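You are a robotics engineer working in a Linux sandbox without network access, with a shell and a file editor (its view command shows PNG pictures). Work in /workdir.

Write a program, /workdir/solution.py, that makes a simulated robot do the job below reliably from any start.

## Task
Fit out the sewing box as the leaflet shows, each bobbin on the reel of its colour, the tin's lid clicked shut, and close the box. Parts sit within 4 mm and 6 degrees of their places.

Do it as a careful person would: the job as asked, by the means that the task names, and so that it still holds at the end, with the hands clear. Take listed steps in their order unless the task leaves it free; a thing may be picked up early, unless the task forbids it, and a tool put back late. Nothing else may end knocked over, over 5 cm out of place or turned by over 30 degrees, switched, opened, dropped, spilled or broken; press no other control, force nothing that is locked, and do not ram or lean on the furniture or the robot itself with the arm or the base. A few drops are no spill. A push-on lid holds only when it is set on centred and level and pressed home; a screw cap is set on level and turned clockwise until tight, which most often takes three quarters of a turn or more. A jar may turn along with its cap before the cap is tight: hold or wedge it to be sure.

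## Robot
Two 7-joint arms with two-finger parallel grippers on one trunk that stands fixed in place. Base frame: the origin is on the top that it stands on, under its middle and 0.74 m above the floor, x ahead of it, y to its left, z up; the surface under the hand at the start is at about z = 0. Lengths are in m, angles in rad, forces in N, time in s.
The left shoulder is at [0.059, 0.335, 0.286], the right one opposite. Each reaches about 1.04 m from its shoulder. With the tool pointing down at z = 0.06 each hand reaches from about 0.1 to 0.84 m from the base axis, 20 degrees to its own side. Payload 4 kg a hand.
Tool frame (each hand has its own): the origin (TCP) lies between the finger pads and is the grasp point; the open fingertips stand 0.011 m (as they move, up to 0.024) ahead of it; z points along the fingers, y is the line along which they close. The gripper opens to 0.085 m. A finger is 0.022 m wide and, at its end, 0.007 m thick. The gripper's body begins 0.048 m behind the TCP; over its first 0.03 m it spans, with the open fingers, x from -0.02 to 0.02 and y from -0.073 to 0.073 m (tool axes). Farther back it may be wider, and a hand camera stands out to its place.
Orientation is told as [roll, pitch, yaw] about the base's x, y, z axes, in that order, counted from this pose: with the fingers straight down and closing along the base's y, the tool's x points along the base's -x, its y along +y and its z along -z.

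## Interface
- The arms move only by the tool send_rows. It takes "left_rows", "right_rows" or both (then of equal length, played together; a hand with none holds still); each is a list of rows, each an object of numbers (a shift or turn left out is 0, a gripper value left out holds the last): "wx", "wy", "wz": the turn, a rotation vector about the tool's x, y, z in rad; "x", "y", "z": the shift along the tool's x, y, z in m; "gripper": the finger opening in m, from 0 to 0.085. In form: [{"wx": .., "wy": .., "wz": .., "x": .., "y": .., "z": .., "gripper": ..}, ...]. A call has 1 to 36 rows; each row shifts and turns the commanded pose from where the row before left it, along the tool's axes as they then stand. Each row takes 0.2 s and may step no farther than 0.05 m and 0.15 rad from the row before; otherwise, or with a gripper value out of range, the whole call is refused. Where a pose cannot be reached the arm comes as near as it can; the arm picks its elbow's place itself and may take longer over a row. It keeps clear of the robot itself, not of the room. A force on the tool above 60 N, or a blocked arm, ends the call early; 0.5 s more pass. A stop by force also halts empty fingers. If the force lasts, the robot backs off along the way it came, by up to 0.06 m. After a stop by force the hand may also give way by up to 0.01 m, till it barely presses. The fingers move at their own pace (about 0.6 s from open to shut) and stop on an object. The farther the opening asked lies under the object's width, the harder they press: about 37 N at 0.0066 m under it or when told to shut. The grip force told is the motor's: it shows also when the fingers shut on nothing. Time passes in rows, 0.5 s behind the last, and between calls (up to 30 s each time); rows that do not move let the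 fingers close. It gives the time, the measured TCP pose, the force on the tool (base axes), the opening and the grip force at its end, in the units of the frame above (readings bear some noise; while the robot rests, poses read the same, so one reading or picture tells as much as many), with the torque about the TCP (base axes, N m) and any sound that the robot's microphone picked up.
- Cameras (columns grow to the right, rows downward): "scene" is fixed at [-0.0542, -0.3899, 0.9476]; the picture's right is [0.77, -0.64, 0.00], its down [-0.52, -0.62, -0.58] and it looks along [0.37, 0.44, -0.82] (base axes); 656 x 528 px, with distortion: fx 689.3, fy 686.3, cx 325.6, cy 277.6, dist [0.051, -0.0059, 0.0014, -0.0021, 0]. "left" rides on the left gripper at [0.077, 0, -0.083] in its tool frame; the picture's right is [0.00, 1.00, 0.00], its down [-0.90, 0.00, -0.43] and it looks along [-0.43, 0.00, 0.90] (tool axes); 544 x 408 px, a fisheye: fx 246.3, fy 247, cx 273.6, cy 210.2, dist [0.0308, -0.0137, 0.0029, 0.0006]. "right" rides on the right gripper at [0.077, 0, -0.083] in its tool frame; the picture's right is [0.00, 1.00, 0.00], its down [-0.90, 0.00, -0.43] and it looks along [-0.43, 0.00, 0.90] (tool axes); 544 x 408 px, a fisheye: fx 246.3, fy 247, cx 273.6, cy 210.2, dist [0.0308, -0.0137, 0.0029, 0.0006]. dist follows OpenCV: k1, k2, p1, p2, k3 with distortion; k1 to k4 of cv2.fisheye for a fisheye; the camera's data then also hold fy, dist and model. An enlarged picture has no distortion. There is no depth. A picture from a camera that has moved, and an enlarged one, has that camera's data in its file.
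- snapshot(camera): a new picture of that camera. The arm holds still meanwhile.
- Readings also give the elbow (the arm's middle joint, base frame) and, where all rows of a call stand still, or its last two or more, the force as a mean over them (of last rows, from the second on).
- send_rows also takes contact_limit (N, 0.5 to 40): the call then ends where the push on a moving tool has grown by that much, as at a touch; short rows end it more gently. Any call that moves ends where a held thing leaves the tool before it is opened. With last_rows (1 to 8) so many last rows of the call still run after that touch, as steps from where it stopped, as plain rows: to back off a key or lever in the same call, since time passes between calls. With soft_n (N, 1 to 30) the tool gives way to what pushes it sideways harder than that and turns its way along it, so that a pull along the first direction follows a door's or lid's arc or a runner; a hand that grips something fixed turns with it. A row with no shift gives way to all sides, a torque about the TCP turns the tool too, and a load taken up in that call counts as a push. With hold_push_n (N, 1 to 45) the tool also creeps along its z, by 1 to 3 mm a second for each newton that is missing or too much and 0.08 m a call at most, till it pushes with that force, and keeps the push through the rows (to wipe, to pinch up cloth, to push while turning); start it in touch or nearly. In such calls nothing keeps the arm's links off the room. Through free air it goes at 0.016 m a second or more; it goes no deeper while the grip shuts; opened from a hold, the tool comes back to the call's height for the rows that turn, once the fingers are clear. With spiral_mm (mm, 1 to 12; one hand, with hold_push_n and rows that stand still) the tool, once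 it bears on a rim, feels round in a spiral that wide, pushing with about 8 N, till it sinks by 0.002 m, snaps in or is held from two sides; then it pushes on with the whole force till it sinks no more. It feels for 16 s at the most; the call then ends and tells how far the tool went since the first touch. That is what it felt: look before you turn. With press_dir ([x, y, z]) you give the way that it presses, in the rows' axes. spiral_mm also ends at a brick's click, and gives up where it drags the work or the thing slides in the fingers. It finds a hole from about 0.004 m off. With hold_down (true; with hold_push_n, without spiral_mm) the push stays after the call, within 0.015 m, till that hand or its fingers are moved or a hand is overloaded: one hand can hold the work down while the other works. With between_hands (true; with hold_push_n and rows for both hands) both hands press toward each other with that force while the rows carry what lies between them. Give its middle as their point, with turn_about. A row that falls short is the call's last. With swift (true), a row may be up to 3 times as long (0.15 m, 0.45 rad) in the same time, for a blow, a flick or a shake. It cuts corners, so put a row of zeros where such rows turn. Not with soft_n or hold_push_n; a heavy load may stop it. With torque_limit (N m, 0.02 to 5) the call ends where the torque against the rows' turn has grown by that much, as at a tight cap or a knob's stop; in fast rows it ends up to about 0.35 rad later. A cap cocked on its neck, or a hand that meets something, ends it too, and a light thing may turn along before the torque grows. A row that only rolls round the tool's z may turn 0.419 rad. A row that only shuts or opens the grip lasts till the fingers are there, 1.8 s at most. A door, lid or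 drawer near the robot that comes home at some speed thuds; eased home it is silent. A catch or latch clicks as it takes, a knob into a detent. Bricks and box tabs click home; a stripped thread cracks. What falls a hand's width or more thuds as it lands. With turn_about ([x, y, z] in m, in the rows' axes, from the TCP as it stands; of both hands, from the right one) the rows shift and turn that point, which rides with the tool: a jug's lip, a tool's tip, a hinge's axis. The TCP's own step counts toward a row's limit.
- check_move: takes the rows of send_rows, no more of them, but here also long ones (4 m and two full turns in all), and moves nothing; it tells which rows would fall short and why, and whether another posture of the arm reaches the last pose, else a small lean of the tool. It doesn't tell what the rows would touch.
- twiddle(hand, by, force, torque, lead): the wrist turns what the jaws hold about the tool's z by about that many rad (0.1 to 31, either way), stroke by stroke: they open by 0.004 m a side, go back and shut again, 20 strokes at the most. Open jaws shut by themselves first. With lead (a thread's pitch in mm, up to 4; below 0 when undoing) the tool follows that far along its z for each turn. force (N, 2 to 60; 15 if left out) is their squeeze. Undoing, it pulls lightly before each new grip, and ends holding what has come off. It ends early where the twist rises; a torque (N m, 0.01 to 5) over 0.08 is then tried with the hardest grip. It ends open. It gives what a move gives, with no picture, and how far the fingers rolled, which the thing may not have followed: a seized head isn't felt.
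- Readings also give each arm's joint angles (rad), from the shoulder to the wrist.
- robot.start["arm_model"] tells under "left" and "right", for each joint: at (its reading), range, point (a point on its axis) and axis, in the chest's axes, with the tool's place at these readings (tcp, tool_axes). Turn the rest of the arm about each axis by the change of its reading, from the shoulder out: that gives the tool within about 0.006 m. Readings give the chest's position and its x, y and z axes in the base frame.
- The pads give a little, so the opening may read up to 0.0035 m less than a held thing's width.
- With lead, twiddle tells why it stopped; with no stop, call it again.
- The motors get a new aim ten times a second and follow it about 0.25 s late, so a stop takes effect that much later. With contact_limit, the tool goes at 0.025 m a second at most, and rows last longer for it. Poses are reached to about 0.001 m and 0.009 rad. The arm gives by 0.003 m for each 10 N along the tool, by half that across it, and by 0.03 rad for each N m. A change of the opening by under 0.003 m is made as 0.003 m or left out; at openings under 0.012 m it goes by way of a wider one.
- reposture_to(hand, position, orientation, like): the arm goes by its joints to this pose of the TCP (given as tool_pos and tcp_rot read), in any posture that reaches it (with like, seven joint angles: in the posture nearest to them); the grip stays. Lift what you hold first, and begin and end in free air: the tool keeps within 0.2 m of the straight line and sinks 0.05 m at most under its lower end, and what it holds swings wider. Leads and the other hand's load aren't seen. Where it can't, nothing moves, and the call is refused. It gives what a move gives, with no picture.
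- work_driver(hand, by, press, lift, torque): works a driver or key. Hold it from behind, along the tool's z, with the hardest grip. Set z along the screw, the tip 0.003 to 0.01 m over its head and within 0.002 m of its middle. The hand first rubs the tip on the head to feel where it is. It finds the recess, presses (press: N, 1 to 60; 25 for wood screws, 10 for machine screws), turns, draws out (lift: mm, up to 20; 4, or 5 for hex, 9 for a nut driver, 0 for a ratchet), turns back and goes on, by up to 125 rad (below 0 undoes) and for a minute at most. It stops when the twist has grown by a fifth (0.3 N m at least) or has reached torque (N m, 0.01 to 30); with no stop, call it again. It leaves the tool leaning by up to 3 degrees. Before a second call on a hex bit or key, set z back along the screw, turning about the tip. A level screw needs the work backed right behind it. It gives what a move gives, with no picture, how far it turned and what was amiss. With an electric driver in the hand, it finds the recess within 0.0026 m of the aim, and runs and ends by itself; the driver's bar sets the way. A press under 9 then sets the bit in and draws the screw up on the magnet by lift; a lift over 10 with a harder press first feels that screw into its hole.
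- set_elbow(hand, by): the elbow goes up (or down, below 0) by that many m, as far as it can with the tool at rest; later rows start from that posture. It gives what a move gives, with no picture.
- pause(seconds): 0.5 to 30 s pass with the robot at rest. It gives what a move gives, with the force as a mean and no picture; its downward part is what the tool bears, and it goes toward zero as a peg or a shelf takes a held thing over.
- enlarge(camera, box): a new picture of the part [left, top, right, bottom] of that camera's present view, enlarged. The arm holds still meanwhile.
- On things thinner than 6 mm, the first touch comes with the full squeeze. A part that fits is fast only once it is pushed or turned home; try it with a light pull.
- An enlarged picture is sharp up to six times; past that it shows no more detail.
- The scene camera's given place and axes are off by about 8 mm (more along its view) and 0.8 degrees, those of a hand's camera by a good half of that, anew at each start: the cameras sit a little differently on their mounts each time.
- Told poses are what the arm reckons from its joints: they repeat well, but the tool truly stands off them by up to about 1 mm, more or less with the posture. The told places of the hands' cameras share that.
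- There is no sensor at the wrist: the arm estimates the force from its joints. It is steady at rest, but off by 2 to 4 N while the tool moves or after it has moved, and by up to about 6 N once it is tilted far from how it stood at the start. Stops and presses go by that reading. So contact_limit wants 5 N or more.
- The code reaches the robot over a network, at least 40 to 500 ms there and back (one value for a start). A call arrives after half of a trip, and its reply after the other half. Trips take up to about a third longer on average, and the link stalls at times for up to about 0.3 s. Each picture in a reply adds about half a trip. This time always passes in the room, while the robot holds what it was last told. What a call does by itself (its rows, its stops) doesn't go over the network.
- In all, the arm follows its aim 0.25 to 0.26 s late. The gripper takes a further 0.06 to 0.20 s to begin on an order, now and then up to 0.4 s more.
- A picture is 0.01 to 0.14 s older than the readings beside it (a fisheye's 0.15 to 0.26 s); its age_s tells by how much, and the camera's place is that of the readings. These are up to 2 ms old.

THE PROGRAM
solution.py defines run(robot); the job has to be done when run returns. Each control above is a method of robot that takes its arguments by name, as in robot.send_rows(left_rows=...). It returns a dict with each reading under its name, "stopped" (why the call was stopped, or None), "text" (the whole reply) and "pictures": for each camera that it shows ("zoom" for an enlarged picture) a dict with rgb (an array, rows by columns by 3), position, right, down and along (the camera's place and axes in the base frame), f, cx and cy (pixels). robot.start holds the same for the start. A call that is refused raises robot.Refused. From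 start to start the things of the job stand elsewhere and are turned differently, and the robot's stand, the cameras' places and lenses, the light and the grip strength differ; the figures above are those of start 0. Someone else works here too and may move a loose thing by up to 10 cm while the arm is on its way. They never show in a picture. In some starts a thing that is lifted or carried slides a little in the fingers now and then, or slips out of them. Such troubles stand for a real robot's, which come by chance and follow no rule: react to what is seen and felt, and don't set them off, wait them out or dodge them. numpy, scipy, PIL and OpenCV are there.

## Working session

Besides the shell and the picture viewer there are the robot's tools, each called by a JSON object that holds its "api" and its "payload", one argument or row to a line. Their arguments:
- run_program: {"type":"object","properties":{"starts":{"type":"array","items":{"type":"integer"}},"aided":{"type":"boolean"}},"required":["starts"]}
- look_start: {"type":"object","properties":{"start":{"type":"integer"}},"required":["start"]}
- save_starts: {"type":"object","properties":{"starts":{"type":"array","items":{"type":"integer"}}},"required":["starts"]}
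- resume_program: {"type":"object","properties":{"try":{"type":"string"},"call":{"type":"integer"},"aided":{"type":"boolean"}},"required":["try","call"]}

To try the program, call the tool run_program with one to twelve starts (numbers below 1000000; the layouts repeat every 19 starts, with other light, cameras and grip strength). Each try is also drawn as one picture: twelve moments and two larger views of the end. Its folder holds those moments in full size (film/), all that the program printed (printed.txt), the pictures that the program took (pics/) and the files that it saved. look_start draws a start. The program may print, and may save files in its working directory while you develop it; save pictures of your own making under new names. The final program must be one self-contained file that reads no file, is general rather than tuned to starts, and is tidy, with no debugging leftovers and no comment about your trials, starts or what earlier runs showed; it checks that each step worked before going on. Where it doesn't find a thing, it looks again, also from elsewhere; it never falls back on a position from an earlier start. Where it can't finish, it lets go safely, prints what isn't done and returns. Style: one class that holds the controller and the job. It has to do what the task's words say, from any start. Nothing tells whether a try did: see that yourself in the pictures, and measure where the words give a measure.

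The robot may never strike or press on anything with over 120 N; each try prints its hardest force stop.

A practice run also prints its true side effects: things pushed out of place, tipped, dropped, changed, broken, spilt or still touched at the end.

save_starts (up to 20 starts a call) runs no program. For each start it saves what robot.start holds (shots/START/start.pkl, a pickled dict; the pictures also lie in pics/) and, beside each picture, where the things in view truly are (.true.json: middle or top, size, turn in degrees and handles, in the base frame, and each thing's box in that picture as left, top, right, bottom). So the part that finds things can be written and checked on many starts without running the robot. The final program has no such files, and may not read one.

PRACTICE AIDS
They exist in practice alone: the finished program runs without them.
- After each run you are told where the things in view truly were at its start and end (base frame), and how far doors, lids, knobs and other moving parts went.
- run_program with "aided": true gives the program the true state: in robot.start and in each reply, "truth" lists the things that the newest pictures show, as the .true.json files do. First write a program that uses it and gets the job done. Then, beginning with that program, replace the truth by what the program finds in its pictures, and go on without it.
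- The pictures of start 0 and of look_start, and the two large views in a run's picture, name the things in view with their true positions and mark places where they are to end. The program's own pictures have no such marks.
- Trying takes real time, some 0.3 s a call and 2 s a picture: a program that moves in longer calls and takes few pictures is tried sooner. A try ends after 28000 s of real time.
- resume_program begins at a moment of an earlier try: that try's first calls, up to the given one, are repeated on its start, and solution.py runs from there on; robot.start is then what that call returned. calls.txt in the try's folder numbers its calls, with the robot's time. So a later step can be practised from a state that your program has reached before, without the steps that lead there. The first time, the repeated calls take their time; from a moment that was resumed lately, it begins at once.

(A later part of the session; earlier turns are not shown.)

```bash
cd /workdir && cat parts/4_find.py
```

```text
    # Finding things

    def sample(self, view, layer, points):
        """Values of a picture's layer at points of the room; not a number outside the picture."""
        camera = inv(self.camera(view)).astype(np.float32)
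        pixels, inside = self.project(view, moved(camera, points.reshape(-1, 3).astype(np.float32)))
        column, row = np.where(inside[:, None], pixels + 0.5, 0).astype(int).T
        values = layer[row, column]
        values[~inside] = np.nan
        return values.reshape(*points.shape[:-1], *layer.shape[2:])

    def add_layers(self, views):
        """Gives each view its colours against the table's and the strength and direction of its edges."""
        table = self.grid(0.02, (0.1, 0.5), (-0.3, 0.3))
        for hand in {view.hand for view in views} - set(self.white):
            seen = [self.sample(view, view.image, table) for view in views if view.hand == hand]
            self.white[hand] = np.nanmedian(np.reshape(seen, (-1, 3)), 0)
        for view in views:
            view.tint = np.log((view.image + 0.02) / (self.white[view.hand] + 0.02)) @ np.float32(
                [[1 / 3, 1, 0], [1 / 3, -1, 1], [1 / 3, 0, -1]])
            smooth = cv2.GaussianBlur(view.tint, (0, 0), 0.8) * np.float32([1, 1.5, 1.5])
            down, across = np.gradient(smooth, axis=(0, 1))
            power = (across ** 2 + down ** 2).sum(2) + 0.025 ** 2
            view.slant = (((across + 1j * down) ** 2).sum(2) / power).astype(np.complex64)

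    @staticmethod
    def grid(step, xs=(-0.1, 0.68), ys=(-0.5, 0.8)):
        x, y = np.meshgrid(np.arange(*xs, step), np.arange(*ys, step), indexing="ij")
        return np.stack([x, y, 0 * x], -1)

    @staticmethod
    def likeness(tint, colour):
        """How well these tints agree with a colour, which may show paler or deeper."""
        hue = np.array(colour[1:])
        depth = np.clip(tint[..., 1:] @ hue / (hue @ hue), 0.7, 1.4)
        error = norm(tint[..., 1:] - depth[..., None] * hue, axis=-1) / (0.025 + 0.2 * norm(hue))
        return 1 / (1 + (error ** 2 + ((tint[..., 0] - colour[0]) / 0.5) ** 2) ** 2 / 4)

    @staticmethod
    def agreed(values, share):
        """The value that this share of the views stays under, of those that have one; zero if under two have."""
        count = np.isfinite(values).sum(0)
        rank = np.round(share * np.maximum(count - 1, 0)).astype(int)
        return np.where(count > 1, np.take_along_axis(np.sort(values, 0), rank[None], 0)[0], 0)

    def flat_candidates(self, thing, views, taken):
        """The likeliest poses of a flat thing by its coloured face, away from the things that are taken."""
        colour, half_x, half_y, z = thing.plan
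        step = 1.5 if half_x < 10 else 3.0
        cells = self.grid(step * MM) + [0, 0, z * MM]
        tints = [cv2.GaussianBlur(view.tint, (0, 0), 0.7 if half_x < 10 else 5) for view in views]
        seen = self.agreed(np.array([self.sample(view, self.likeness(tint, colour), cells)
                                     for view, tint in zip(views, tints)]), 0.25)
        for other in taken:
            near = norm(cells[..., :2] - other.pose[:2, 3], axis=2) < 0.17
            seen[near] *= distance(other.shape.solids, moved(inv(other.pose), cells[near]) * [1, 1, 0]) > 6 * MM
        reach = int((np.hypot(half_x, half_y) + 10) / step)
        x, y = np.mgrid[-reach:reach + 1, -reach:reach + 1] * step
        scores, yaws = np.zeros((2, *seen.shape))
        for yaw in np.arange(0, np.pi, 2 * step / half_y):
            out = np.maximum(abs(x * np.cos(yaw) + y * np.sin(yaw)) - half_x,
                             abs(y * np.cos(yaw) - x * np.sin(yaw)) - half_y)
            face, rim = out < 0, (out > 3) & (out < 9)
            score = cv2.filter2D(seen.astype(np.float32), -1, face / face.sum() - rim / rim.sum(),
                                 borderType=cv2.BORDER_CONSTANT)
            yaws[score > scores] = yaw
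            scores = np.maximum(scores, score)
        found = []
        while scores.max() > 0.2 and len(found) < 4:
            cell = np.unravel_index(scores.argmax(), scores.shape)
            found.append(frame(*cells[cell][:2], 6 * MM * bool(thing.notches), yaw=yaws[cell]))
            scores[(abs(moved(inv(found[-1]), cells)[..., :2]) < MM * np.array([half_x + 8, half_y / 2])).all(2)] = 0
        return found

    def round_scores(self, thing, views, cells):
        """How well a round thing, standing at each cell, agrees with the pictures."""
        form, (top, top_radius, top_z), (side, side_radius, side_z) = thing.shape, thing.top, thing.side
        eye = np.array([0.15, 0, 0.4])
        edges = outline(form, eye)
        edges = edges[~hidden(form.solids, edges[:, :3], eye)]
        edges = edges[::len(edges) // 50 + 1]
        patches = np.vstack([circle(top_radius, top_z)[::4, :3], [[side_radius * MM, 0, side_z * MM]]])
        points = np.vstack([edges[:, :3], patches])
        found, tops, sides = [], [], []
        for view in views:
            camera = self.camera(view)
            seen = self.project(view, moved(inv(camera), cells + [0, 0, top_z * MM]))[1]
            sight = camera[:3, 3] - cells[seen]
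            facing = np.exp(1j * np.arctan2(sight[:, 1], sight[:, 0]))[:, None]
            flat = facing * (points[:, 0] + 1j * points[:, 1])
            spots = cells[seen, None] + np.stack([flat.real, flat.imag, points[:, 2] + 0 * flat.real], -1)
            flat = facing * (edges[:, 3] + 1j * edges[:, 4])
            ahead = spots[:, :len(edges)] + 1e-4 * np.stack([flat.real, flat.imag, edges[:, 5] + 0 * flat.real], -1)
            along = (self.project(view, moved(inv(camera), ahead))[0]
                     - self.project(view, moved(inv(camera), spots[:, :len(edges)]))[0]) @ [1, -1j]
            support, tint = np.full(len(cells), np.nan), np.full((len(cells), len(patches), 3), np.nan)
            support[seen] = -(self.sample(view, view.slant, spots[:, :len(edges)])
                              * along ** 2 / (abs(along) ** 2 + 1e-12)).real.mean(1)
            tint[seen] = self.sample(view, view.tint, spots[:, len(edges):])
            tint[np.flatnonzero(seen)[norm(sight[:, :2], axis=1) < 0.4 * sight[:, 2]], -1] = np.nan
            found.append(support)
            tops.append(self.likeness(tint[:, :-1], top).mean(1))
            sides.append(self.likeness(tint[:, -1], side))
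        colours = self.agreed(np.array(tops), 0.5) * (0.2 + 0.8 * self.agreed(np.array(sides), 0.7))
        return self.agreed(np.array(found), 0.5) * np.sqrt(colours)

    def add_backdrop(self, views, but=None):
        """Notes in each view how far off the known things are and how well they explain its colours."""
        known = [(TRUNK, np.eye(4), {}), *((thing.shape, thing.pose, thing.coats) for thing in self.known(but))]
        for view in views:
            camera, size, tint = self.camera(view), view.image.shape[1::-1], view.tint[2::4, 2::4]
            pixels = np.dstack(np.meshgrid(np.arange(2, size[0], 4), np.arange(2, size[1], 4)))
            rays = np.dstack([(pixels - view.centre) / view.f, np.ones(tint.shape[:2])]) @ camera[:3, :3].T
            depth, explained = np.full(tint.shape[:2], 9.0), np.zeros(tint.shape[:2])
            for form, pose, coats in [*known, (shape(gripper(view.opening)[:8] / MM), view.tool, {})]:
                eye, ways = moved(inv(pose), camera[:3, 3]), rays @ pose[:3, :3]
                near = norm(np.cross(ways, form.middle - eye), axis=2) < form.radius * norm(ways, axis=2)
                reach = np.full(depth.shape, np.inf)
                reach[near] = meeting(form.solids, eye, ways[near])
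                front = reach < depth
                depth[front] = reach[front]
                explained[front] = np.max([0 * depth[front], *(self.likeness(tint[front], colour)
                                                               for colour in coats.values())], 0)
            view.depth, view.explained = (cv2.resize(np.float32(layer), size, interpolation=cv2.INTER_NEAREST)
                                          for layer in (depth, explained))

    def clues(self, thing, views, spot, blur):
        """For each view the colours that speak for a thing, and its edges, smeared by this length at the spot."""
        found = []
        for view in views:
            colours = np.dstack([self.likeness(view.tint, colour) for colour in thing.coats.values()])
            width = blur * view.f / max(norm(self.camera(view)[:3, 3] - spot), 0.1)
            found.append(Record(view=view, colours=colours * (1 - 0.8 * view.explained[..., None]), width=width,
                                slant=ndimage.gaussian_filter(view.slant, width) * np.hypot(1, 0.35 * width)))
        return found

    def scores(self, thing, clues, poses):
        """How well a thing in each of these poses agrees with the pictures, by its edges and by its colours."""
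        form, looks = thing.shape, aspects(thing.shape)
        count = looks.along.shape[1]
        coat = np.searchsorted(list(thing.coats), looks.points[:, count:, 2] / MM + 0.1).clip(1) - 1
        sums, weights = np.zeros((2, len(poses))), np.full(len(poses), 0.7)
        for clue in clues:
            view, local = clue.view, np.float32(inv(self.camera(clue.view)) @ poses)
            middles = local[:, :3, :3] @ np.float32(form.middle) + local[:, :3, 3]
            seen = self.project(view, middles)[1]
            local, turns = local[seen], local[seen, :3, :3].transpose(0, 2, 1)
            sight = (-np.einsum("nij,nj->ni", turns, middles[seen]) @ looks.sights.T).argmax(1)
            points, along = looks.points[sight] @ turns + local[:, None, :3, 3], looks.along[sight] @ turns
            pixels, inside = self.project(view, points)
            column, row = (np.where(inside, pixels[..., axis] + 0.5, 0).astype(int) for axis in (0, 1))
            free = inside & (points[..., 2] < view.depth[row, column] + 0.004)
            way = along[..., :2] * points[:, :count, 2:] - points[:, :count, :2] * along[..., 2:]
            way = way[..., 0] - 1j * way[..., 1]
            edge = -(clue.slant[row[:, :count], column[:, :count]] * way ** 2).real / (abs(way) ** 2 + 1e-12)
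            colour = clue.colours[row[:, count:], column[:, count:], coat[sight]]
            share = free.mean(1)
            means = np.array([(edge * free[:, :count]).mean(1), (colour * free[:, count:]).mean(1)])
            sums[:, seen] += np.sqrt(means.clip(0) * share) * share
            weights[seen] += share
        return (sums / weights) ** 2

    def search(self, thing, views, cells, tumbled=True):
        """The likeliest poses of a thing with its middle near one of the cells, each with its score.

        Random guesses (x, y, lift, pitch, slope, yaw) are bred over some rounds, apart for each spot.
        """
        form, random = thing.shape, np.random.default_rng(0)
        sharp, soft = (self.clues(thing, views, cells.mean(0), blur) for blur in (0.5 * MM, 2 * MM))
        promise = [self.sample(clue.view, ndimage.gaussian_filter(clue.colours.max(2), clue.width) * np.minimum(
            ndimage.gaussian_filter(abs(clue.view.slant) ** 2, 3.5 * clue.width), 0.15), cells) for clue in soft]
        promise = self.agreed(np.array(promise), 0.3) ** 2 + 1e-12
        spots = cells[random.choice(len(cells), 15000, p=promise / promise.sum())]
        pitch = np.pi / 2 * random.choice([0, 0, 1, -1, 1, -1, 2], len(spots)) * tumbled
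        pitch += random.uniform(-0.8, 0.8, len(spots)) * (random.random(len(spots)) < 0.2 * tumbled)
        lift = (spots[:, 2] - form.middle[2]) * (random.random(len(spots)) < 0.4 * tumbled)
        guesses = np.c_[spots[:, :2], lift, pitch, 0 * pitch, random.uniform(0, 2 * np.pi, len(spots))]
        corners = form.hull[::len(form.hull) // 60 + 1] - form.middle
        for step in np.geomspace(0.006, 0.0006, 18):
            guesses[:, 2] = guesses[:, 2].clip(0)
            poses = np.tile(np.eye(4), (len(guesses), 1, 1))
            poses[:, :3, :3] = Rotation.from_euler("yxz", guesses[:, 3:]).as_matrix()
            poses[:, :3, 3] = np.c_[guesses[:, :2], guesses[:, 2] - (poses[:, 2, :3] @ corners.T).min(1)]
            poses = poses @ frame(*-form.middle)
            edges, colours = self.scores(thing, soft if step > 0.0015 else sharp, poses)
            score = (edges + 20 * step * colours) * np.sqrt(colours) * (1 - 0.1 * (guesses[:, 2] > 2 * MM))
            score[poses[:, 2, 2] < 0.9] *= 0.6 + 0.3 * min(1, 2 * form.middle[2] / max(thing.width, MM))
            marks = np.c_[guesses[:, :2] / form.radius, poses[:, :3, 2] / 1.5, poses[:, :3, 1] / 1.5 * bool(thing.plan)]
            order, groups = np.argsort(-score), []
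            while len(order) and len(groups) < (30 if step > 0.003 else 10):
                near = norm(marks[order] - marks[order[0]], axis=1) < 0.7
                groups.append(order[near][:12])
                order = order[~near]
            kept = guesses[np.concatenate(groups)]
            spread = np.r_[step, step, step * tumbled, step / form.radius * np.array(
                [tumbled * 1.5, tumbled * bool(thing.plan), 1.5])]
            young = kept[random.integers(len(kept), size=1500)]
            guesses = np.vstack([kept, young + spread * random.normal(size=young.shape) * (random.random(young.shape) < 0.5)])
        return [(score[group[0]], poses[group[0]]) for group in groups]

    def find_flat(self, thing, views, taken):
        fits = [(0.5, None)]
        for start in self.flat_candidates(thing, views, taken):
            showing = [view for view in views if len(self.visible_edges(view, thing.shape, start)) > 60]
            for turn in () if len(showing) < 2 else (0,) if thing.symmetric else (0, np.pi):
                thing.pose = start @ frame(yaw=turn)
                fits.append((self.fit(thing, showing, (0.003, 0.003, 0, 0, 0, 0.03), 0.006), thing.pose))
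            if max(support for support, _ in fits) > 0.62:
                break
        thing.pose = max(fits, key=lambda fit: fit[0])[1]
        self.dbg('flat', thing.name, np.round([f[0] for f in fits[1:]], 2), thing.pose is not None and (np.round(thing.pose[:2, 3], 4), round(np.degrees(heading(thing.pose)) - 90, 1)))  #dbg

    def find_round(self, things, views):
        """Gives each round thing the place where it shows best, the plainest first; returns the doubtful ones."""
        cells = self.grid(2.5 * MM, (-0.04, 0.68)).reshape(-1, 3)
        busy = [self.sample(view, cv2.GaussianBlur(abs(view.slant) ** 2, (0, 0), 6), cells + [0, 0, 0.01])
                for view in views]
        cells = cells[self.agreed(np.array(busy), 0.25) > 0.06]
        cells = cells[cKDTree(np.vstack([self.sheets, TRUNK.surface[TRUNK.surface[:, 2] < 0.05]])[:, :2])
                      .query(cells[:, :2], distance_upper_bound=0.02)[0] > 0.012]
        for other in self.known():
            cells = cells[distance(other.shape.solids, moved(inv(other.pose), cells + [0, 0, 0.004])) > 8 * MM]
        scores = np.zeros((len(things), len(cells)))
        for index, thing in enumerate(things):
            colour, radius, z = thing.top
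            tints = np.array([self.sample(view, view.tint, cells + [radius * MM, 0, z * MM]) for view in views])
            likely = self.agreed(self.likeness(tints, colour), 0.6) > 0.3
            scores[index, likely] = self.round_scores(thing, views, cells[likely])
        doubtful = list(things)
        while scores.size and scores.max() > 0.12:
            index, cell = np.unravel_index(scores.argmax(), scores.shape)
            thing, score = things[index], scores[index, cell]
            thing.pose = frame(*cells[cell])
            self.fit(thing, views, (0.002, 0.002), 0.002)
            scores[:, norm(cells - cells[cell], axis=1) < thing.width / 2 + 0.012] = 0
            self.dbg('round', thing.name, round(score, 2), round(scores[index].max(), 2), np.round(thing.pose[:2, 3], 4))  #dbg
            if score > max(0.3, 2 * scores[index].max() - 0.1):
                doubtful = [other for other in doubtful if other is not thing]
            scores[index] = 0
        return doubtful

    def textured_points(self, views):
        """Points of the room that two pictures agree on."""
        finder, features, points = cv2.SIFT_create(contrastThreshold=0.03), [], [np.zeros((0, 3))]
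        for view in views:
            grey = view.image.mean(2)
            spots, codes = finder.detectAndCompute(np.clip(grey * 140 / np.median(grey), 0, 255).astype(np.uint8), None)
            if len(spots) > 2:
                camera = self.camera(view)
                rays = np.c_[(cv2.KeyPoint_convert(spots) - view.centre) / view.f, np.ones(len(spots))]
                rays = rays @ camera[:3, :3].T / norm(rays, axis=1, keepdims=True)
                features.append((camera[:3, 3], rays, codes / norm(codes, axis=1, keepdims=True)))
        for (eye, rays, codes), (other_eye, other_rays, other_codes) in combinations(features, 2):
            base, unlike = other_eye - eye, 1 - codes @ other_codes.T
            if 0.02 < norm(base) < 0.45:
                best = np.partition(unlike, 1, axis=1)
                sure = best[:, 0] < 0.6 * best[:, 1]
                first, second = rays[sure], other_rays[unlike.argmin(1)[sure]]
                across = np.cross(first, second)
                sine = norm(across, axis=1) + 1e-9
                depth = (np.cross(base, second) * across).sum(1) / sine ** 2
                meet = (abs(across @ base) < 1.5 * MM * sine) & (depth > 0.1) & (sine > 0.14)
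                points.append(eye + first[meet] * depth[meet, None])
        return np.vstack(points)

    def find_sheets(self, views):
        """Points that cover the leaning leaflets and the stands behind them."""
        points, found = self.textured_points(views), [np.zeros((0, 3))]
        points = points[(points[:, 2] > 0.02) & (points[:, 2] < 0.32)]
        for thing in self.known():
            points = points[distance(thing.shape.solids, moved(inv(thing.pose), points)) > 0.03]
        for _ in range(3):
            best = (0, 0, 0, 0)
            for yaw, lean in product(np.arange(-1, 1, 0.02), np.arange(0.2, 0.8, 0.02)):
                depths = moved(inv(frame(pitch=lean, yaw=yaw)), points[points[:, 2] > 0.072])[:, 0]
                counts, bins = np.histogram(depths, 250, (-0.25, 1))
                best = max(best, (counts.max(), bins[counts.argmax()] + 0.0025, lean, yaw))
            count, depth, lean, yaw = best
            if count < 25:
                break
            plane = frame(pitch=lean, yaw=yaw) @ frame(depth)
            local = moved(inv(plane), points)
            along = local[(abs(local[:, 0]) < 0.005) & (points[:, 2] > 0.04), 1]
            middle = np.percentile(along[abs(along - np.median(along)) < 0.28], (2, 98)).mean()
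            sheet, fits = Record(shape=SHEET), []
            for shift in np.arange(-0.03, 0.031, 0.01):
                sheet.pose = plane @ frame(0, middle + shift, -plane[2, 3] / plane[2, 2])
                fits.append((self.fit(sheet, views, (0.002, 0.004, 0, 0, 0.01), 0.006, sheet.pose), sheet.pose))
            face = moved(max(fits, key=lambda fit: fit[0])[1],
                         self.grid(0.01, (0, 0.315), (-0.215, 0.22))[..., [2, 1, 0]] - [0.002, 0, 0])
            found += [face.reshape(-1, 3), face.reshape(-1, 3) * [1, 1, 0],
                      *(face[:, side] * [1, 1, share] for side in (0, -1) for share in np.arange(0.1, 1, 0.1))]
            points = points[(abs(local[:, 0]) > 0.03) | (abs(local[:, 1] - middle) > 0.3)]
            self.dbg('sheet', count, round(lean, 2), round(yaw, 2), np.round(face[0, [0, -1]], 3).tolist(), np.round([f[0] for f in fits], 2))  #dbg
        return np.vstack(found)

    def find_clutter(self, views):
        """Notes points of low things that are no part of the job: there no picture shows the bare table."""
        bare = [(self.likeness(view.tint, TABLE) > 0.05).astype(np.float32) for view in views]
        cells, found = self.grid(4 * MM, (-0.04, 0.68)).reshape(-1, 3), []
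        for z in np.arange(0.006, 0.05, 0.008):
            seen = np.array([self.sample(view, 1 - layer, cells + [0, 0, z]) for view, layer in zip(views, bare)])
            cells = cells[(self.agreed(seen, 0.15) > 0.5) & (np.isfinite(seen).sum(0) > 3)]
            found.append(cells + [0, 0, z])
        self.clutter = np.vstack(found)
        for thing in self.known():
            self.unclutter(thing)

    def unclutter(self, thing):
        cover = cKDTree(moved(thing.pose, thing.shape.surface)[:, :2])
        self.clutter = self.clutter[cover.query(self.clutter[:, :2])[0] > 0.018]

    def study(self, views):
        """Finds the parts and whatever else stands around; returns the parts that want a closer look."""
        for thing in self.parts:
            thing.pose = None
        for thing in self.parts:
            if thing.plan:
                self.find_flat(thing, views, self.known())
        self.racks = np.vstack([self.racks[:0], *(moved(thing.pose, RACK.surface)
                                                  for thing in self.known() if thing.notches)])
        self.sheets = self.find_sheets(views)
        doubtful = self.find_round([thing for thing in self.parts if thing.top], views)
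        self.find_clutter(views)
        return doubtful + [thing for thing in self.parts if thing.plan and thing.pose is None]

    def find_box(self, views):
        self.find_flat(self.box, views, [])
        if self.box.pose is None:
            raise RuntimeError("the box is not to be seen")

    def add_gauge(self, views):
        """Adds pictures of the box, all taken while it stood in one place, to the cameras' calibration."""
        views = [view for view in views if len(self.visible_edges(view, BOX, self.box.pose)) > 150]
        self.gauge += [Record(**vars(view), box=self.box.pose, set=len(self.gauge)) for view in views]
        for hand in {view.hand for view in views}:
            self.calibrate(hand)
```

```bash
cd /workdir && cat parts/5_move.py parts/6_plan.py
```

```text
    # Moving

    def tool(self, hand):
        return tool_at([*self.state[f"{hand}_tool_pos"], *self.state[f"{hand}_tcp_rot"]])

    def opening(self, hand):
        return self.state[f"{hand}_gripper_width"]

    def pose(self, hand):
        tool = self.tool(hand)
        return pose_of(tool, middle_yaw(hand, tool) - SIDE[hand] * self.state[f"{hand}_joint angles"][6])

    def rows(self, hand, way, length, angle):
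        tools = [tool_at(pose) for pose in steps([self.aimed[hand], *way], length, angle)]
        changes = [inv(a) @ b for a, b in zip(tools, tools[1:])]
        return [dict(zip(ROW, map(float, [*change[:3, 3], *Rotation.from_matrix(change[:3, :3]).as_rotvec()])))
                for change in changes]

    def send(self, hand, rows, goal=None, **options):
        """Plays rows that lead to the goal; returns why the robot stopped, if it did.

        The arm meets its aim only roughly, so a small difference between the two counts but in part.
        """
        self.state = self.robot.send_rows(**{f"{hand}_rows": rows}, **options)
        self.dbg('send', hand, len(rows), options)  #dbg
        self.aimed[hand] = self.pose(hand)
        self.clicked |= "snap" in self.state["text"] or "click" in self.state["text"]
        if goal is not None:
            miss = goal - self.aimed[hand]
            miss[2] *= not self.state["stopped"]
            self.aimed[hand] += 0.7 * np.clip(miss, -ROUGH, ROUGH)
        if self.held:
            self.held.thing.pose = self.tool(self.held.hand) @ self.held.grip
            if self.opening(self.held.hand) < self.held.opening / 2:
                thing, self.held = self.held.thing, None
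                raise self.lose(thing, "has slipped out of the fingers")
        return self.state["stopped"]

    def move(self, hand, way, length=0.04, opening=None):
        """Follows a way through free air and comes to rest."""
        poses = steps([self.aimed[hand], *way], length, 0.13)[1:]
        for first in range(0, len(poses), 35):
            piece = poses[first:first + 35]
            rows = self.rows(hand, piece, 1, 1) + [STILL]
            if opening is not None:
                rows[0]["gripper"] = float(opening)
            if self.send(hand, rows, piece[-1]):
                raise RuntimeError(f"the {hand} arm was stopped: {self.state['stopped']}")
            if norm(self.pose(hand)[:3] - piece[-1][:3]) > 0.012:
                raise RuntimeError(f"the {hand} arm fell short of its goal")

    def draw_back(self, hand):
        """Draws a hand back along its fingers, as far as the arm goes."""
        self.send(hand, self.rows(hand, [backed(self.aimed[hand], HOVER)], 0.015, 1) + [STILL])

    def feel(self, hand, goal, length, force=7):
        """Goes to a pose in steps of this length; returns whether it touched something on the way."""
        rows = self.rows(hand, [goal], max(length, norm((goal - self.aimed[hand])[:3]) / 34), 0.05)
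        return bool(self.send(hand, rows + [STILL], goal, contact_limit=force))

    def push_down(self, hand, force, **options):
        self.send(hand, [STILL] * 3, self.aimed[hand] - UP, hold_push_n=force,
                  press_dir=(-self.tool(hand)[2, :3]).tolist(), **options)

    def set_fingers(self, hand, opening):
        self.send(hand, [{"gripper": float(np.clip(opening, 0, 0.085))}, STILL], self.aimed[hand])

    def reaches(self, hand, way):
        """Asks the robot whether the arm can follow this way."""
        text = self.robot.check_move(**{f"{hand}_rows": self.rows(hand, way, 0.3, 1.0)[:36]})["text"]
        self.dbg('check', hand, text)  #dbg
        return "every row is in reach" in text

    def load(self, hand):
        return self.held if self.held and self.held.hand == hand else None

    def way_to(self, hand, goal):
        load = self.load(hand)
        way = self.route(hand, self.pose(hand), np.array(goal), self.obstacles(load and load.thing, hand), load)
        if way is None:
            raise RuntimeError(f"the {hand} hand has no clear way")
        return way

    def go(self, hand, goal, opening=None):
        """Takes a hand to a pose on a clear way; if the arm can't follow that or gets twisted, it starts afresh."""
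        way = self.way_to(hand, goal)
        if self.reaches(hand, way):
            self.move(hand, way, opening=opening)
            if self.load(hand) or not self.twisted(hand):
                return
        self.stand_ready(hand)
        self.move(hand, self.way_to(hand, goal), opening=opening)

    def travel(self, hand, goal, opening=None):
        self.park(OTHER[hand])
        self.go(hand, goal, opening)

    def parked(self, hand):
        return norm(self.pose(hand)[:3] - PARK[hand][:3]) < 0.02

    def twisted(self, hand):
        """Whether an arm has drifted far from its plain posture."""
        _, shoulder, upper_arm, _, forearm, wrist, _ = self.state[f"{hand}_joint angles"]
        return shoulder < -0.25 or abs(upper_arm) > 1.2 or abs(forearm) > 1.6 or wrist < 0

    def park(self, hand):
        """Takes an empty hand out of the way, and untwists its arm."""
        if not self.load(hand) and not self.parked(hand):
            self.go(hand, READY[hand])
            self.move(hand, [np.array(PARK[hand])])

    def stand_ready(self, hand):
        """Lifts a hand and gives its arm the plain posture, with the elbow up and the wrist unwound."""
        pose = self.aimed[hand] = self.pose(hand)
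        self.send(hand, self.rows(hand, [pose + max(0, READY[hand][2] - pose[2]) * UP], 0.04, 1) + [STILL])
        goal = np.array(READY[hand])
        bearing = arm(hand, tool_at(goal))[0]
        like = [-SIDE[hand] * bearing, 0.4, 0, 1.5, 0, 1.3, np.pi - SIDE[hand] * (goal[5] - bearing)]
        self.state = self.robot.reposture_to(hand=hand, position=goal[:3].tolist(), orientation=goal[3:].tolist(),
                                             like=[float(angle) for angle in like])
        self.aimed[hand] = self.pose(hand)
        self.dbg('send', hand, 'reposture', {})  #dbg

    # Planning

    def obstacles(self, but=None, hand=None):
        """Points that cover all that a hand must keep clear of; for a given hand also the other one, if it is loaded."""
        fence, load = self.grid(0.025, (0, 0.6), (-0.8, 0.8)).reshape(-1, 3), hand and self.load(OTHER[hand])
        holder = [moved(self.tool(load.hand), surface(gripper(load.width)))] if load else []
        return np.vstack([TRUNK.surface, self.sheets, self.racks, self.clutter, *holder,
                          fence[:, [2, 1, 0]] + [0.70, 0, 0], fence[:, [1, 2, 0]] + [0, self.wall, 0],
                          *(moved(thing.pose, thing.shape.surface) for thing in self.known(but))])

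    @staticmethod
    def clearance(solids, place, points, enough=0.025):
        """How far the solids keep from the points."""
        points = moved(inv(place), points)
        low, high = (solids[:, :3] - solids[:, 3:6]).min(0), (solids[:, :3] + solids[:, 3:6]).max(0)
        points = points[((points > low - enough) & (points < high + enough)).all(1)]
        return distance(solids, points).min(initial=enough)

    def room(self, pose, points, load=None, opening=0.085):
        """How far a hand keeps from the table, and it and its load from the points."""
        tool, solids = tool_at(pose), gripper(load.width if load else opening)
        room = min(self.clearance(solids, tool, points), lowest(solids, tool) + MM)
        return min(room, self.clearance(load.thing.shape.solids, tool @ load.grip, points)) if load else room

    def route(self, hand, start, goal, points, load=None):
        """The shortest of some simple ways between two poses that is within reach and keeps clear."""
        ways = [[goal]]
        for height in (0.16, 0.24, HIGH):
            up, over = (pose + max(0, height - pose[2]) * UP for pose in (start, goal))
            twist = np.mean([pose[5] - middle_yaw(hand, tool_at(pose)) for pose in (start, goal)])
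            ways += [[up, over, goal], [up, goal], [over, goal]]
            for x, y in ((0.33, 0.0), (0.38, 0.25), (0.33, 0.48), (0.28, -0.15)):
                via = np.r_[x, SIDE[hand] * y, (up + over)[2:] / 2]
                via[5] = middle_yaw(hand, tool_at(via)) + twist
                ways += [[up, via, over, goal], [via, over, goal], [up, via, goal]]
        ways.sort(key=lambda way: norm(np.diff([start, *way], axis=0)[:, :3], axis=1).sum())
        ends = [(pose[:3], self.room(pose, points, load) - MM) for pose in (start, goal)]
        limit = max(1, strain(hand, start), strain(hand, goal)) + 0.01
        for margin in (0.024, 0.008):
            for way in ways:
                poses = steps([start, *way], 0.02, 0.15)
                if all(strain(hand, pose) < limit for pose in poses) and all(
                        self.room(pose, points, load) > min(margin, *(room + 0.05 * norm(pose[:3] - end)
                                                                      for end, room in ends)) for pose in poses):
                    return way
        return None

    @staticmethod
    def side_holds(thing, tilt, makeshift):
        """Ways to hold a thing by its sides, each with the tool's frame in the thing's.

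        A tilted pad meets the thing with its lower corner. Makeshift holds, good enough to set it aside,
        may also be higher up or off the pads' middle.
        """
        tips, offsets = thing.tips, [7 * MM * (tilt > 0)]
        if makeshift and thing.shape is not LID:
            top = thing.shape.hull[:, 2].max()
            tips, offsets = [*tips, 0.45 * top, 0.6 * top], [0, -3 * MM, 3 * MM, -7 * MM, 7 * MM]
        return [Record(width=thing.width, cost=(0.03 if makeshift else 0.15) * rank,
                       tool=frame(shift, 0, tip + 4 * MM * np.sin(tilt), pitch=sign * tilt) @ DOWN
                       @ frame(sign * offset, 0, -fingertip(thing.width)))
                for rank, (tip, offset, shift) in enumerate(product(tips, offsets, thing.shifts))
                for sign in ((1, -1) if tilt else (1,))]

    @staticmethod
    def end_holds(thing):
        """Ways to hold a thing that lies on its side by its top and its bottom."""
        length, height = thing.shape.hull[:, 1:].max(0)
        offsets = length * np.array([0.6, -0.6, 0.8, -0.8] if thing.plan else [0, 0.35, -0.35])
        depth = min(5 * MM, thing.width / 2 - MM)
        return [Record(width=height, cost=0.05 * rank,
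                       tool=frame(z=height / 2, roll=roll) @ frame(offset, 0, depth - fingertip(height)))
                for rank, offset in enumerate(offsets) for roll in (np.pi / 2, -np.pi / 2)]

    def stances(self, thing, place, hold, points, spare):
        """For each hand the turns about the thing's axis at which it can take this hold there, best first."""
        found, solids = {hand: [] for hand in SIDE}, gripper(hold.width + spare)
        points = points[norm(points[:, :2] - place[:2, 3], axis=1) < 0.45 + points[:, 2]]
        middle = moved(place, thing.shape.middle)
        around = cKDTree(points[norm(points - middle, axis=1) < 0.12])
        turns = np.pi * (np.array([0.5, -0.5]) if thing.plan else np.arange(24) / 12)
        for turn in turns - np.pi / 2 * (thing.shape is RAIL and lean(thing.pose) > 1):
            tool = place @ frame(yaw=turn) @ hold.tool
            bottom = lowest(solids, tool)
            if bottom < 0.8 * MM or lowest(solids[-4:], tool) < 5 * MM or abs(tool[2, 1]) > 0.55 + 0.2 * bool(thing.plan):
                continue
            near = points[points[:, 2] > bottom - 3 * MM]
            room = min(self.clearance(solids[:-2], tool, near, 0.012), self.clearance(solids[-2:], tool, near) - 0.004)
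            sight = np.linspace(middle, moved(tool, self.mount["left"][:3, 3]), 30)[6:]
            blind = not thing.plan and around.query(sight)[0].min() < 5 * MM
            for hand in SIDE if room > MM else ():
                pose = pose_of(tool, middle_yaw(hand, tool))
                effort = max(strain(hand, pose), strain(hand, backed(pose, HOVER)))
                if effort < 1:
                    again = sum(norm(pose - other) < 0.4 for other in thing.tried)
                    found[hand].append(Record(turn=turn, pose=pose, cost=effort ** 2 + 4 * MM / room + again + blind
                                              + 1.5 * abs(pose[3:5]).sum()))
        return {hand: sorted(options, key=lambda option: option.cost) for hand, options in found.items()}

    def options(self, thing, targets, holds, hands):
        """Ways to take a thing to one of the targets with one of the holds, each with its cost."""
        here, there, found = self.obstacles(thing, hands[0]), self.obstacles(thing), []
        yaws = {hand: self.pose(hand)[5] for hand in hands}
        for hold in holds:
            picks = self.stances(thing, thing.pose, hold, here, SPARE)
            for index, target in enumerate(targets) if any(picks[hand] for hand in hands) else ():
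                puts = self.stances(thing, target, hold, there, RELEASE)
                for hand in hands:
                    cost = hold.cost + 0.05 * index + 0.1 * self.parked(hand)
                    found += [Record(hand=hand, hold=frame(yaw=put.turn) @ hold.tool, width=hold.width, target=target,
                                     spin=pick.turn - put.turn, pick=pick.pose, put=put.pose,
                                     cost=cost + pick.cost + put.cost
                                     + 0.04 * abs(pick.pose[5] - [put.pose[5], yaws[hand]]).sum())
                              for pick, put in product(picks[hand][:6], puts[hand][:6])
                              if thing.symmetric or pick.turn == put.turn]
        return found

    @staticmethod
    def above(pose, target):
        """The pose that holds a thing over its target, clear of all that the box holds."""
        return pose + max(0.03, 0.105 - target[2, 3]) * UP

    def workable(self, thing, plan):
        """Whether the whole way of a plan is clear and within the arm's reach."""
        hand, load = plan.hand, Record(thing=thing, grip=inv(plan.hold), width=plan.width)
        points, hover, out = self.obstacles(thing), backed(plan.pick, HOVER), [plan.pick + 0.025 * UP, plan.pick + LIFT * UP]
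        over, leave = self.above(plan.put, plan.target), backed(plan.put, HOVER)
        sweeps = (([hover, plan.pick], None, SPARE), (out, load, 0), ([over, plan.put], None, 0),
                  ([plan.put, leave], None, RELEASE))
        room = self.room(plan.pick, points, load)
        if any(self.room(pose, points, carried, plan.width + spare) < min(MM, room - MM if carried else 1)
               for way, carried, spare in sweeps for pose in steps(way, 0.015, 1)):
            self.dbg('sweep', [round(1000 * min(self.room(pose, points, carried, plan.width + spare) for pose in steps(way, 0.015, 1))) for way, carried, spare in sweeps])  #dbg
            return False
        there = self.route(hand, self.pose(hand), hover, self.obstacles(None, hand))
        across = there and self.route(hand, out[-1], over, points, load)
        self.dbg('routes', there and len(there), across and len(across))  #dbg
        if not across:
            return False
        self.park(OTHER[hand])
        return self.reaches(hand, [*there, plan.pick] + [*out, *across, plan.put, leave] * (not self.held))

    def plan(self, thing, targets, makeshift=False, hands=tuple(SIDE)):
        """The best way to take a thing to one of the targets, with as little tilt as will do, or None."""
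        found, slopes = [], np.array([lean(thing.pose), lean(targets[0])]) * (not thing.notches)
        tilts = [tilt for tilt in np.arange(0, np.pi, 0.25 - 0.1 * makeshift)
                 if abs(tilt - slopes).max() < 0.8 + 0.4 * makeshift and not (makeshift and thing.notches)]
        tilts.sort(key=lambda tilt: abs(tilt - slopes.mean()))
        families = [self.side_holds(thing, tilt, makeshift) for tilt in tilts]
        if lean(targets[0]) > 0.7 and (thing.top or thing.notches):
            families.append(self.end_holds(thing))
        for index, holds in enumerate(families):
            found, failed = sorted(found + self.options(thing, targets, holds, hands), key=lambda plan: plan.cost), []
            for plan in found:
                if plan.cost > 3 + index + 1.5 * np.ptp(slopes) and holds is not families[-1] or len(failed) > 7:
                    break
                if not any(other.hand == plan.hand and norm(other.pick - plan.pick) + norm(other.put - plan.put) < 0.2
                           for other in failed):
                    self.dbg('plan', thing.name, plan.hand, np.round(plan.pick, 3), np.round(plan.put, 3), round(plan.cost, 2))  #dbg
                    if self.workable(thing, plan):
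                        return plan
                    failed.append(plan)
                    plan.cost = np.inf
            found = [plan for plan in found if plan.cost < np.inf]
        return None

    @staticmethod
    def meetings(thing, hand):
        """Poses in which a hand can hold out a divider: a face looks up to it, the top edge up to the other hand."""
        return [frame(x, 0, z, SIDE[hand] * np.pi / 4, yaw=turn) @ frame(yaw=face) @ frame(*-thing.shape.middle)
                for (x, z), turn, face in product(((0.44, 0.15), (0.37, 0.17)), (0, 0.4, -0.4), (np.pi / 2, -np.pi / 2))]

    def free_spots(self, thing, slope):
        """Poses on the table, leaning by slope, in which a thing can be left for a while; the roomiest first."""
        form, tree = thing.shape, cKDTree(self.obstacles(thing)[:, :2])
        cells = self.grid(0.02, (0.2, 0.5), (-0.25, 0.5)).reshape(-1, 3)
        drop, found = 2 * MM * (lean(thing.pose) > UPRIGHT), []
        cells = cells if drop else cells[norm(cells[:, :2] - thing.pose[:2, 3], axis=1) > 0.06]
        for yaw in np.arange(8) * np.pi / 4 if thing.plan or slope else (0,):
            pose = frame(z=drop) @ grounded(form, frame(pitch=slope, yaw=yaw) @ frame(*-form.middle))
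            cover = moved(pose, form.surface[::len(form.surface) // 150 + 1])
            room = tree.query((cells[:, None] + cover)[..., :2], distance_upper_bound=0.07)[0].min(1).clip(0, 0.07)
            found += [(0.1 * norm(cell - [0.33, 0, 0]) - free, frame(*cell) @ pose)
                      for cell, free in zip(cells, room) if free > 0.008]
        spots = []
        for _, spot in sorted(found, key=lambda option: option[0]):
            if all(norm(spot[:2, 3] - other[:2, 3]) / 0.08 + norm(spot[:3, 1] - other[:3, 1]) > 1 for other in spots):
                spots.append(spot)
        return spots[:6]
```

```bash
cd /workdir && sed -n 1,290p parts/7_job.py
```

```text
    # Looking round

    def overlook(self):
        """Pictures of the whole table from both hands' cameras, which stand otherwise from time to time."""
        views, turn = [], 0.25 * (self.overlooks % 3)
        self.overlooks += 1
        for hand, stations in STATIONS.items():
            for x, y, yaw in stations:
                self.travel(hand, (x, y, HIGH, 0, 0, yaw + SIDE[hand] * turn), 0.085)
                views += self.look_wide(hand)
        self.add_layers(views)
        self.dbg('survey', views)  #dbg
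        return views

    def survey(self):
        """Calibrates the cameras and finds all that stands on the table."""
        self.gauge = []
        for hand in SIDE:
            self.stand_ready(hand)
        views = self.overlook()
        for guess in self.flat_candidates(self.box, views, [])[:1]:
            self.box.pose = guess
            self.add_gauge(views)
        self.find_box(views)
        for view in self.gauge:
            view.box = self.box.pose
        for hand in reversed(SIDE):
            self.tune(hand)
        self.find_box(views)
        doubtful, lid = self.study(views), self.parts[-1]
        if lid.pose is not None:
            self.wall = max(self.wall, moved(lid.pose, lid.shape.surface)[:, 1].max() + 0.006)
        self.surveyed = True
        for thing in doubtful:
            if thing.pose is None or not self.examine(thing, thing.pose, views):
                self.seek(thing, views)

    def tune(self, hand):
        """Calibrates a hand's camera more closely, from low over the box."""
        views = []
        for twist in (-2.0, -0.7, 0.7, 2.0):
            pose = np.r_[self.box.pose[:2, 3], 0.13, 0, 0, 0]
            pose[5] = middle_yaw(hand, tool_at(pose)) + SIDE[hand] * twist
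            pose[:2] += 0.05 * np.array([np.cos(pose[5]), np.sin(pose[5])])
            self.travel(hand, pose)
            views.append(self.look_at(hand, self.box))
        self.add_gauge(views)

    def face(self, spot, bearings, heights):
        """Takes a hand to where its camera looks at a spot along one of the bearings; returns the hand, if any."""
        points, found, parked = self.obstacles(), [], {hand: self.parked(hand) for hand in SIDE}
        for height, slant, hand, bearing in product(heights, (0.35, 0.8), SIDE, bearings):
            tool = frame(*spot[:2], height, yaw=bearing) @ frame(-slant * height) @ DOWN
            pose = pose_of(tool, middle_yaw(hand, tool))
            if (effort := strain(hand, pose)) < 0.95:
                found.append((effort + 0.8 * parked[hand] + 15 * height + 2 * slant, hand, pose))
        clear = (option for option in sorted(found, key=lambda option: option[0]) if self.room(option[2], points) > 0.012)
        for _, hand, pose in islice(clear, 6):
            self.park(OTHER[hand])
            way = self.route(hand, self.pose(hand), pose, points)
            if way and self.reaches(hand, way):
                self.move(hand, way, opening=0.085)
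                return hand
        return None

    def go_round(self, spot, heights, sides):
        """Faces a spot from up to so many sides, as far apart as can be, and each time yields the hand that does."""
        bearings, apart = np.arange(12) * np.pi / 6, np.full(12, np.pi)
        for _ in range(sides):
            for least in (5.5 / sides, 0.9, 0.4):
                if hand := self.face(spot, bearings[apart > least], heights):
                    apart = np.minimum(apart, np.arccos(np.cos(bearings - self.pose(hand)[5])))
                    yield hand
                    break
            else:
                return

    def examine(self, thing, guess, overview):
        """Takes a close look at a thing's guessed pose, however it lies there; returns whether it is there."""
        form, middle = thing.shape, moved(guess, thing.shape.middle)
        thing.pose = guess
        heights = max(0.11, 0.06 + form.radius, 0.07 + middle[2]) + np.array([0, 0.05, 0.12])
        views = [self.look(hand, moved(guess, form.hull), 0.025) for hand in self.go_round(middle, heights, 3)]
        self.add_layers(views)
        if len(views) < 2:
            views += [view for view in overview if len(self.visible_edges(view, form, guess, self.known(thing))) > 20]
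        self.dbg('survey', views)  #dbg
        thing.pose = self.best_pose(thing, views, middle) if len(views) > 1 else None
        if thing.pose is None:
            return False
        if thing.notches:
            self.find_notches(thing, views)
        self.settle(thing)
        self.unclutter(thing)
        return True

    def best_pose(self, thing, views, spot):
        """The pose near a spot in which a thing agrees best with close pictures; None if it isn't there."""
        form, others, fits = thing.shape, self.known(but=thing), []
        self.add_backdrop(views, thing)
        alike = [other for other in (self.box, *self.parts) if other.shape is form]
        clues = [self.clues(other, views, spot, 0.5 * MM) for other in alike]
        cells = spot + 2 * MM * (np.indices((13, 13, 5)).reshape(3, -1).T - [6, 6, 2])
        for _, thing.pose in self.search(thing, views, cells, thing is not self.box)[:5]:
            support = self.fit(thing, views, LOOSE, 0.002)
            colours = {other.name: self.scores(other, clue, thing.pose[None])[1, 0] for other, clue in zip(alike, clues)}
            taken = any(other.shape is form and norm(moved(other.pose - thing.pose, form.middle)) < form.radius / 2
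                        for other in others)
            shown = sum(len(self.visible_edges(view, form, thing.pose)) for view in views)
            if colours[thing.name] == max(colours.values()) and not taken:
                fits.append((support * colours[thing.name] ** 0.25 + 0.04 * (lean(thing.pose) < UPRIGHT), shown, thing.pose))
            self.dbg('examined', thing.name, round(_, 2), round(support, 2), np.round(list(colours.values()), 2), round(support * colours[thing.name] ** 0.25, 2), shown, taken, np.round(moved(thing.pose, form.middle) * 1000), round(lean(thing.pose), 2))  #dbg
        return max([(0, None), *((merit * shown ** 0.3, pose) for merit, shown, pose in fits if merit > 0.28)],
                   key=lambda fit: fit[0])[1]

    @staticmethod
    def settle(thing):
        """Rounds off a found pose: upright or on the table where it nearly is, and a round thing's x level or up."""
        form, pose = thing.shape, thing.pose @ frame(*thing.shape.middle)
        if (form is REEL or form is BOBBIN) and lean(pose) > np.pi / 2:
            pose = pose @ frame(roll=np.pi)
        if not thing.plan:
            pose = pose @ frame(yaw=np.arctan2(pose[2, 1], pose[2, 0]))
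        if lean(pose) < UPRIGHT:
            pose = frame(*pose[:3, 3], yaw=heading(pose))
        pose = pose @ frame(*-form.middle)
        thing.pose = grounded(form, pose) if moved(pose, form.hull)[:, 2].min() < 3.5 * MM else pose

    def seek(self, thing, views, spot=None):
        """Examines the likeliest places of a thing in these pictures, near a spot or anywhere, till it is found."""
        cells = self.grid(4 * MM).reshape(-1, 3)
        if spot is not None:
            cells = cells[norm(cells[:, :2] - spot[:2], axis=1) < 0.24]
        cells = cells[cKDTree(self.sheets[:, :2]).query(cells[:, :2], distance_upper_bound=0.01)[0] > 0.008]
        self.add_backdrop(views, thing)
        cells, seen = np.vstack([cells + [0, 0, z] for z in (0.006, 0.02, 0.04, 0.06)]), []
        for score, guess in self.search(thing, views, cells, thing is not self.box):
            middle = moved(guess, thing.shape.middle)
            self.dbg('guess', thing.name, round(score, 2), np.round(middle * 1000), round(lean(guess), 2))  #dbg
            if score > 0.08 and len(seen) < 3 and all(norm(middle - other) > 0.015 for other in seen):
                if self.examine(thing, guess, views):
                    return True
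                seen.append(middle)
        return False

    def locate(self, thing):
        """Looks for a missing thing: round the spot where it was last, then twice over the whole table."""
        if thing.last is not None:
            spot = moved(thing.last, thing.shape.middle)
            views = [view for hand in self.go_round(spot, (0.2, 0.27, HIGH), 4) for view in self.look_wide(hand)]
            self.add_layers(views)
            self.dbg('survey', views)  #dbg
            if views and self.seek(thing, views, spot):
                return
        if not any(self.seek(thing, self.overlook()) for _ in range(2)):
            raise RuntimeError(f"the {thing.name} is not to be seen")

    def lose(self, thing, how):
        """Notes that a thing has to be looked for; returns the error that tells so."""
        thing.last, thing.pose, thing.done = thing.pose, None, False
        return RuntimeError(f"the {thing.name} {how}")

    @staticmethod
    def shows(thing, support):
        """Whether this share of a thing's edges is enough to have seen it; straight ones show best."""
        return support > (0.42 if thing.plan else 0.22 if thing.shape is CUSHION else 0.3)

    def track(self, thing, hand, spread=SLIDING, reach=0.004):
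        """Looks at a thing and corrects its pose; returns the view."""
        before, view = thing.pose, self.look_at(hand, thing)
        if not self.shows(thing, self.fit(thing, [view], spread, reach)):
            thing.pose = before
            raise self.lose(thing, "isn't where it was")
        self.take_along(thing, before)
        return view

    def take_along(self, thing, before):
        """Corrects the poses of all that sits in or on a thing that was at another pose before."""
        carried = [thing]
        for other in self.parts:
            if other.done and any(other.base is base for base in carried):
                other.pose = thing.pose @ inv(before) @ other.pose
                carried.append(other)

    def find_notches(self, thing, views):
        """Flips a divider's frame so that its notches are where they show; returns by how much that is plain."""
        middle, others = frame(*thing.shape.middle), self.known(but=thing)
        poses = [thing.pose @ middle @ frame(roll=roll, yaw=yaw) @ inv(middle)
                 for roll in (0, np.pi)[:1 + (lean(thing.pose) > UPRIGHT)] for yaw in (0, np.pi)]
        supports = [np.nan_to_num(self.align(views, thing.notches, lambda _, view: inv(self.camera(view)) @ pose,
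                                             [0], [4], others)[1]).sum() for pose in poses]
        self.dbg('notch', np.round(supports, 2))  #dbg
        thing.pose = poses[np.argmax(supports)]
        return np.ptp(supports)

    def tell_ends(self, thing):
        """Looks at a standing short divider from its sides till it is plain which end has the notch."""
        views = []
        for bearing in heading(thing.pose) + np.array([0, np.pi]):
            if hand := self.face(thing.pose[:3, 3], bearing + np.array([-0.2, 0, 0.2]), (0.12, 0.15)):
                views.append(self.track(thing, hand))
                if self.find_notches(thing, views) > 0.25:
                    return

    # Handling

    def pick(self, thing, plan):
        """Grips a thing and lifts it, or takes it over from the other hand."""
        hand, giver = plan.hand, self.held
        thing.tried.append(plan.pick)
        self.travel(hand, backed(plan.pick, HOVER), plan.width + SPARE)
        thing.pose = thing.pose @ frame(yaw=plan.spin)
        view = self.track(thing, hand, LOOSE if giver else SLIDING)
        if giver:
            giver.grip = inv(self.tool(giver.hand)) @ thing.pose
        goal = pose_of(thing.pose @ plan.hold, plan.pick[5])
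        self.move(hand, [backed(goal, 0.055)], 0.02)
        if self.feel(hand, goal, 0.005) and norm((self.pose(hand) - goal)[:3]) > 0.003:
            raise self.lose(thing, "is blocked by something")
        self.set_fingers(hand, 0)
        if not 0.75 * plan.width - 2 * MM < self.opening(hand) < plan.width + 3 * MM:
            raise self.lose(thing, "isn't between the fingers")
        if giver:
            self.release(giver.hand)
        tool = self.tool(hand)
        thing.pose = frame(*-moved(inv(tool) @ thing.pose, thing.shape.middle)[1] * tool[:3, 1]) @ thing.pose
        if giver:
            self.fit(thing, [view, self.look_at(hand, thing)], LOOSE, 0.002)
        else:
            self.fit(thing, [self.look_at(hand, thing)], np.array(SLIDING) / 2, 0.002)
        self.held = Record(thing=thing, hand=hand, grip=inv(tool) @ thing.pose, width=plan.width,
                           opening=self.opening(hand), origin=not giver and Record(target=thing.pose, put=goal))
        self.move(hand, [self.aimed[hand] + LIFT * UP], 0.015)

    def check_grip(self):
        """Looks whether the held thing has slid, swung or spun between the pads."""
        held, thing = self.held, self.held.thing
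        tool, view = self.tool(held.hand), self.look_at(held.hand, thing)
        pads, expected = tool @ frame(z=fingertip(held.opening) - 8 * MM), tool @ held.grip
        if len(self.visible_edges(view, thing.shape, expected, self.known(but=thing))) < 20:
            return

        def tried(pose, bonus=0.0):
            thing.pose = pose
            spread = (0.0003, 0.0002, 0.001, 0.002, 0.006, 0.003 * bool(thing.plan))
            return self.fit(thing, [view], spread, 0.001, pads) + bonus, thing.pose

        slides = [frame(z=slide * MM) for slide in (-9, -6, -3, 3, 6, 10, 15)]
        angles = (-0.2, -0.1, -0.04, 0.04, 0.1, 0.2)
        swings = [pads @ frame(pitch=angle) @ inv(pads) for angle in angles]
        spins = [expected @ frame(yaw=angle) @ inv(expected) for angle in angles if thing.shape is RAIL]
        best = first = tried(expected, 0.05)
        for changes in (slides, swings, spins, slides):
            best = max([best, *(tried(change @ best[1]) for change in changes)], key=lambda fit: fit[0])
            if best is first and best[0] > 0.75:
                break
        self.dbg('grip', round(first[0] - 0.05, 2), round(best[0], 2), np.round((best[1] - expected)[:3, 3] * 1000, 1), np.round(Rotation.from_matrix((inv(expected) @ best[1])[:3, :3]).as_rotvec(), 3))  #dbg
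        shift = norm(moved(best[1] - expected, thing.shape.hull), axis=1).max()
        if best[0] > 0.55 and shift > (2 if thing.plan else 3) * MM:
            held.grip = inv(tool) @ best[1]
            self.dbg('SLID')  #dbg
        thing.pose = tool @ held.grip

    def aim(self, thing, hand):
        """Looks where the thing's place now is, unless the thing hides it."""
        if thing.shape is not LID:
            self.track(self.box, hand, (0.002, 0.002, 0.001, 0, 0, 0.01))
            if thing.base.top:
                self.track(thing.base, hand, reach=0.002)
        return self.home(thing)

    @staticmethod
    def home(thing):
        return thing.base.pose @ thing.place

    def jiggle(self, hand, middle, size):
        """Circles round a pose, so that a held thing that rests on a rim finds its way in."""
        ring = [middle + size * np.r_[x, y, 0, 0, 0, 0] for x, y in ((1, 0), (0, 1), (-1, 0), (0, -1), (1, 0))]
        self.send(hand, self.rows(hand, [middle, *ring, middle], MM, 1), middle)

    def lower(self, thing, hand, goal):
        """Lowers the held thing to the goal, and jiggles it just past each height at which it may catch."""
        play = (2.3 if thing.plan else 1.2) * MM
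        for height in (*(thing.catches - 2 * MM), 0):
            level = goal + height * UP
            for size in (play, play + 0.8 * MM, 0):
                self.feel(hand, level, 1.5 * MM, 9)
                short = self.pose(hand)[2] - level[2]
                self.dbg('lower', round(height * 1000), np.round((self.pose(hand) - level) * 1000, 1))  #dbg
                if short < 2.5 * MM:
```

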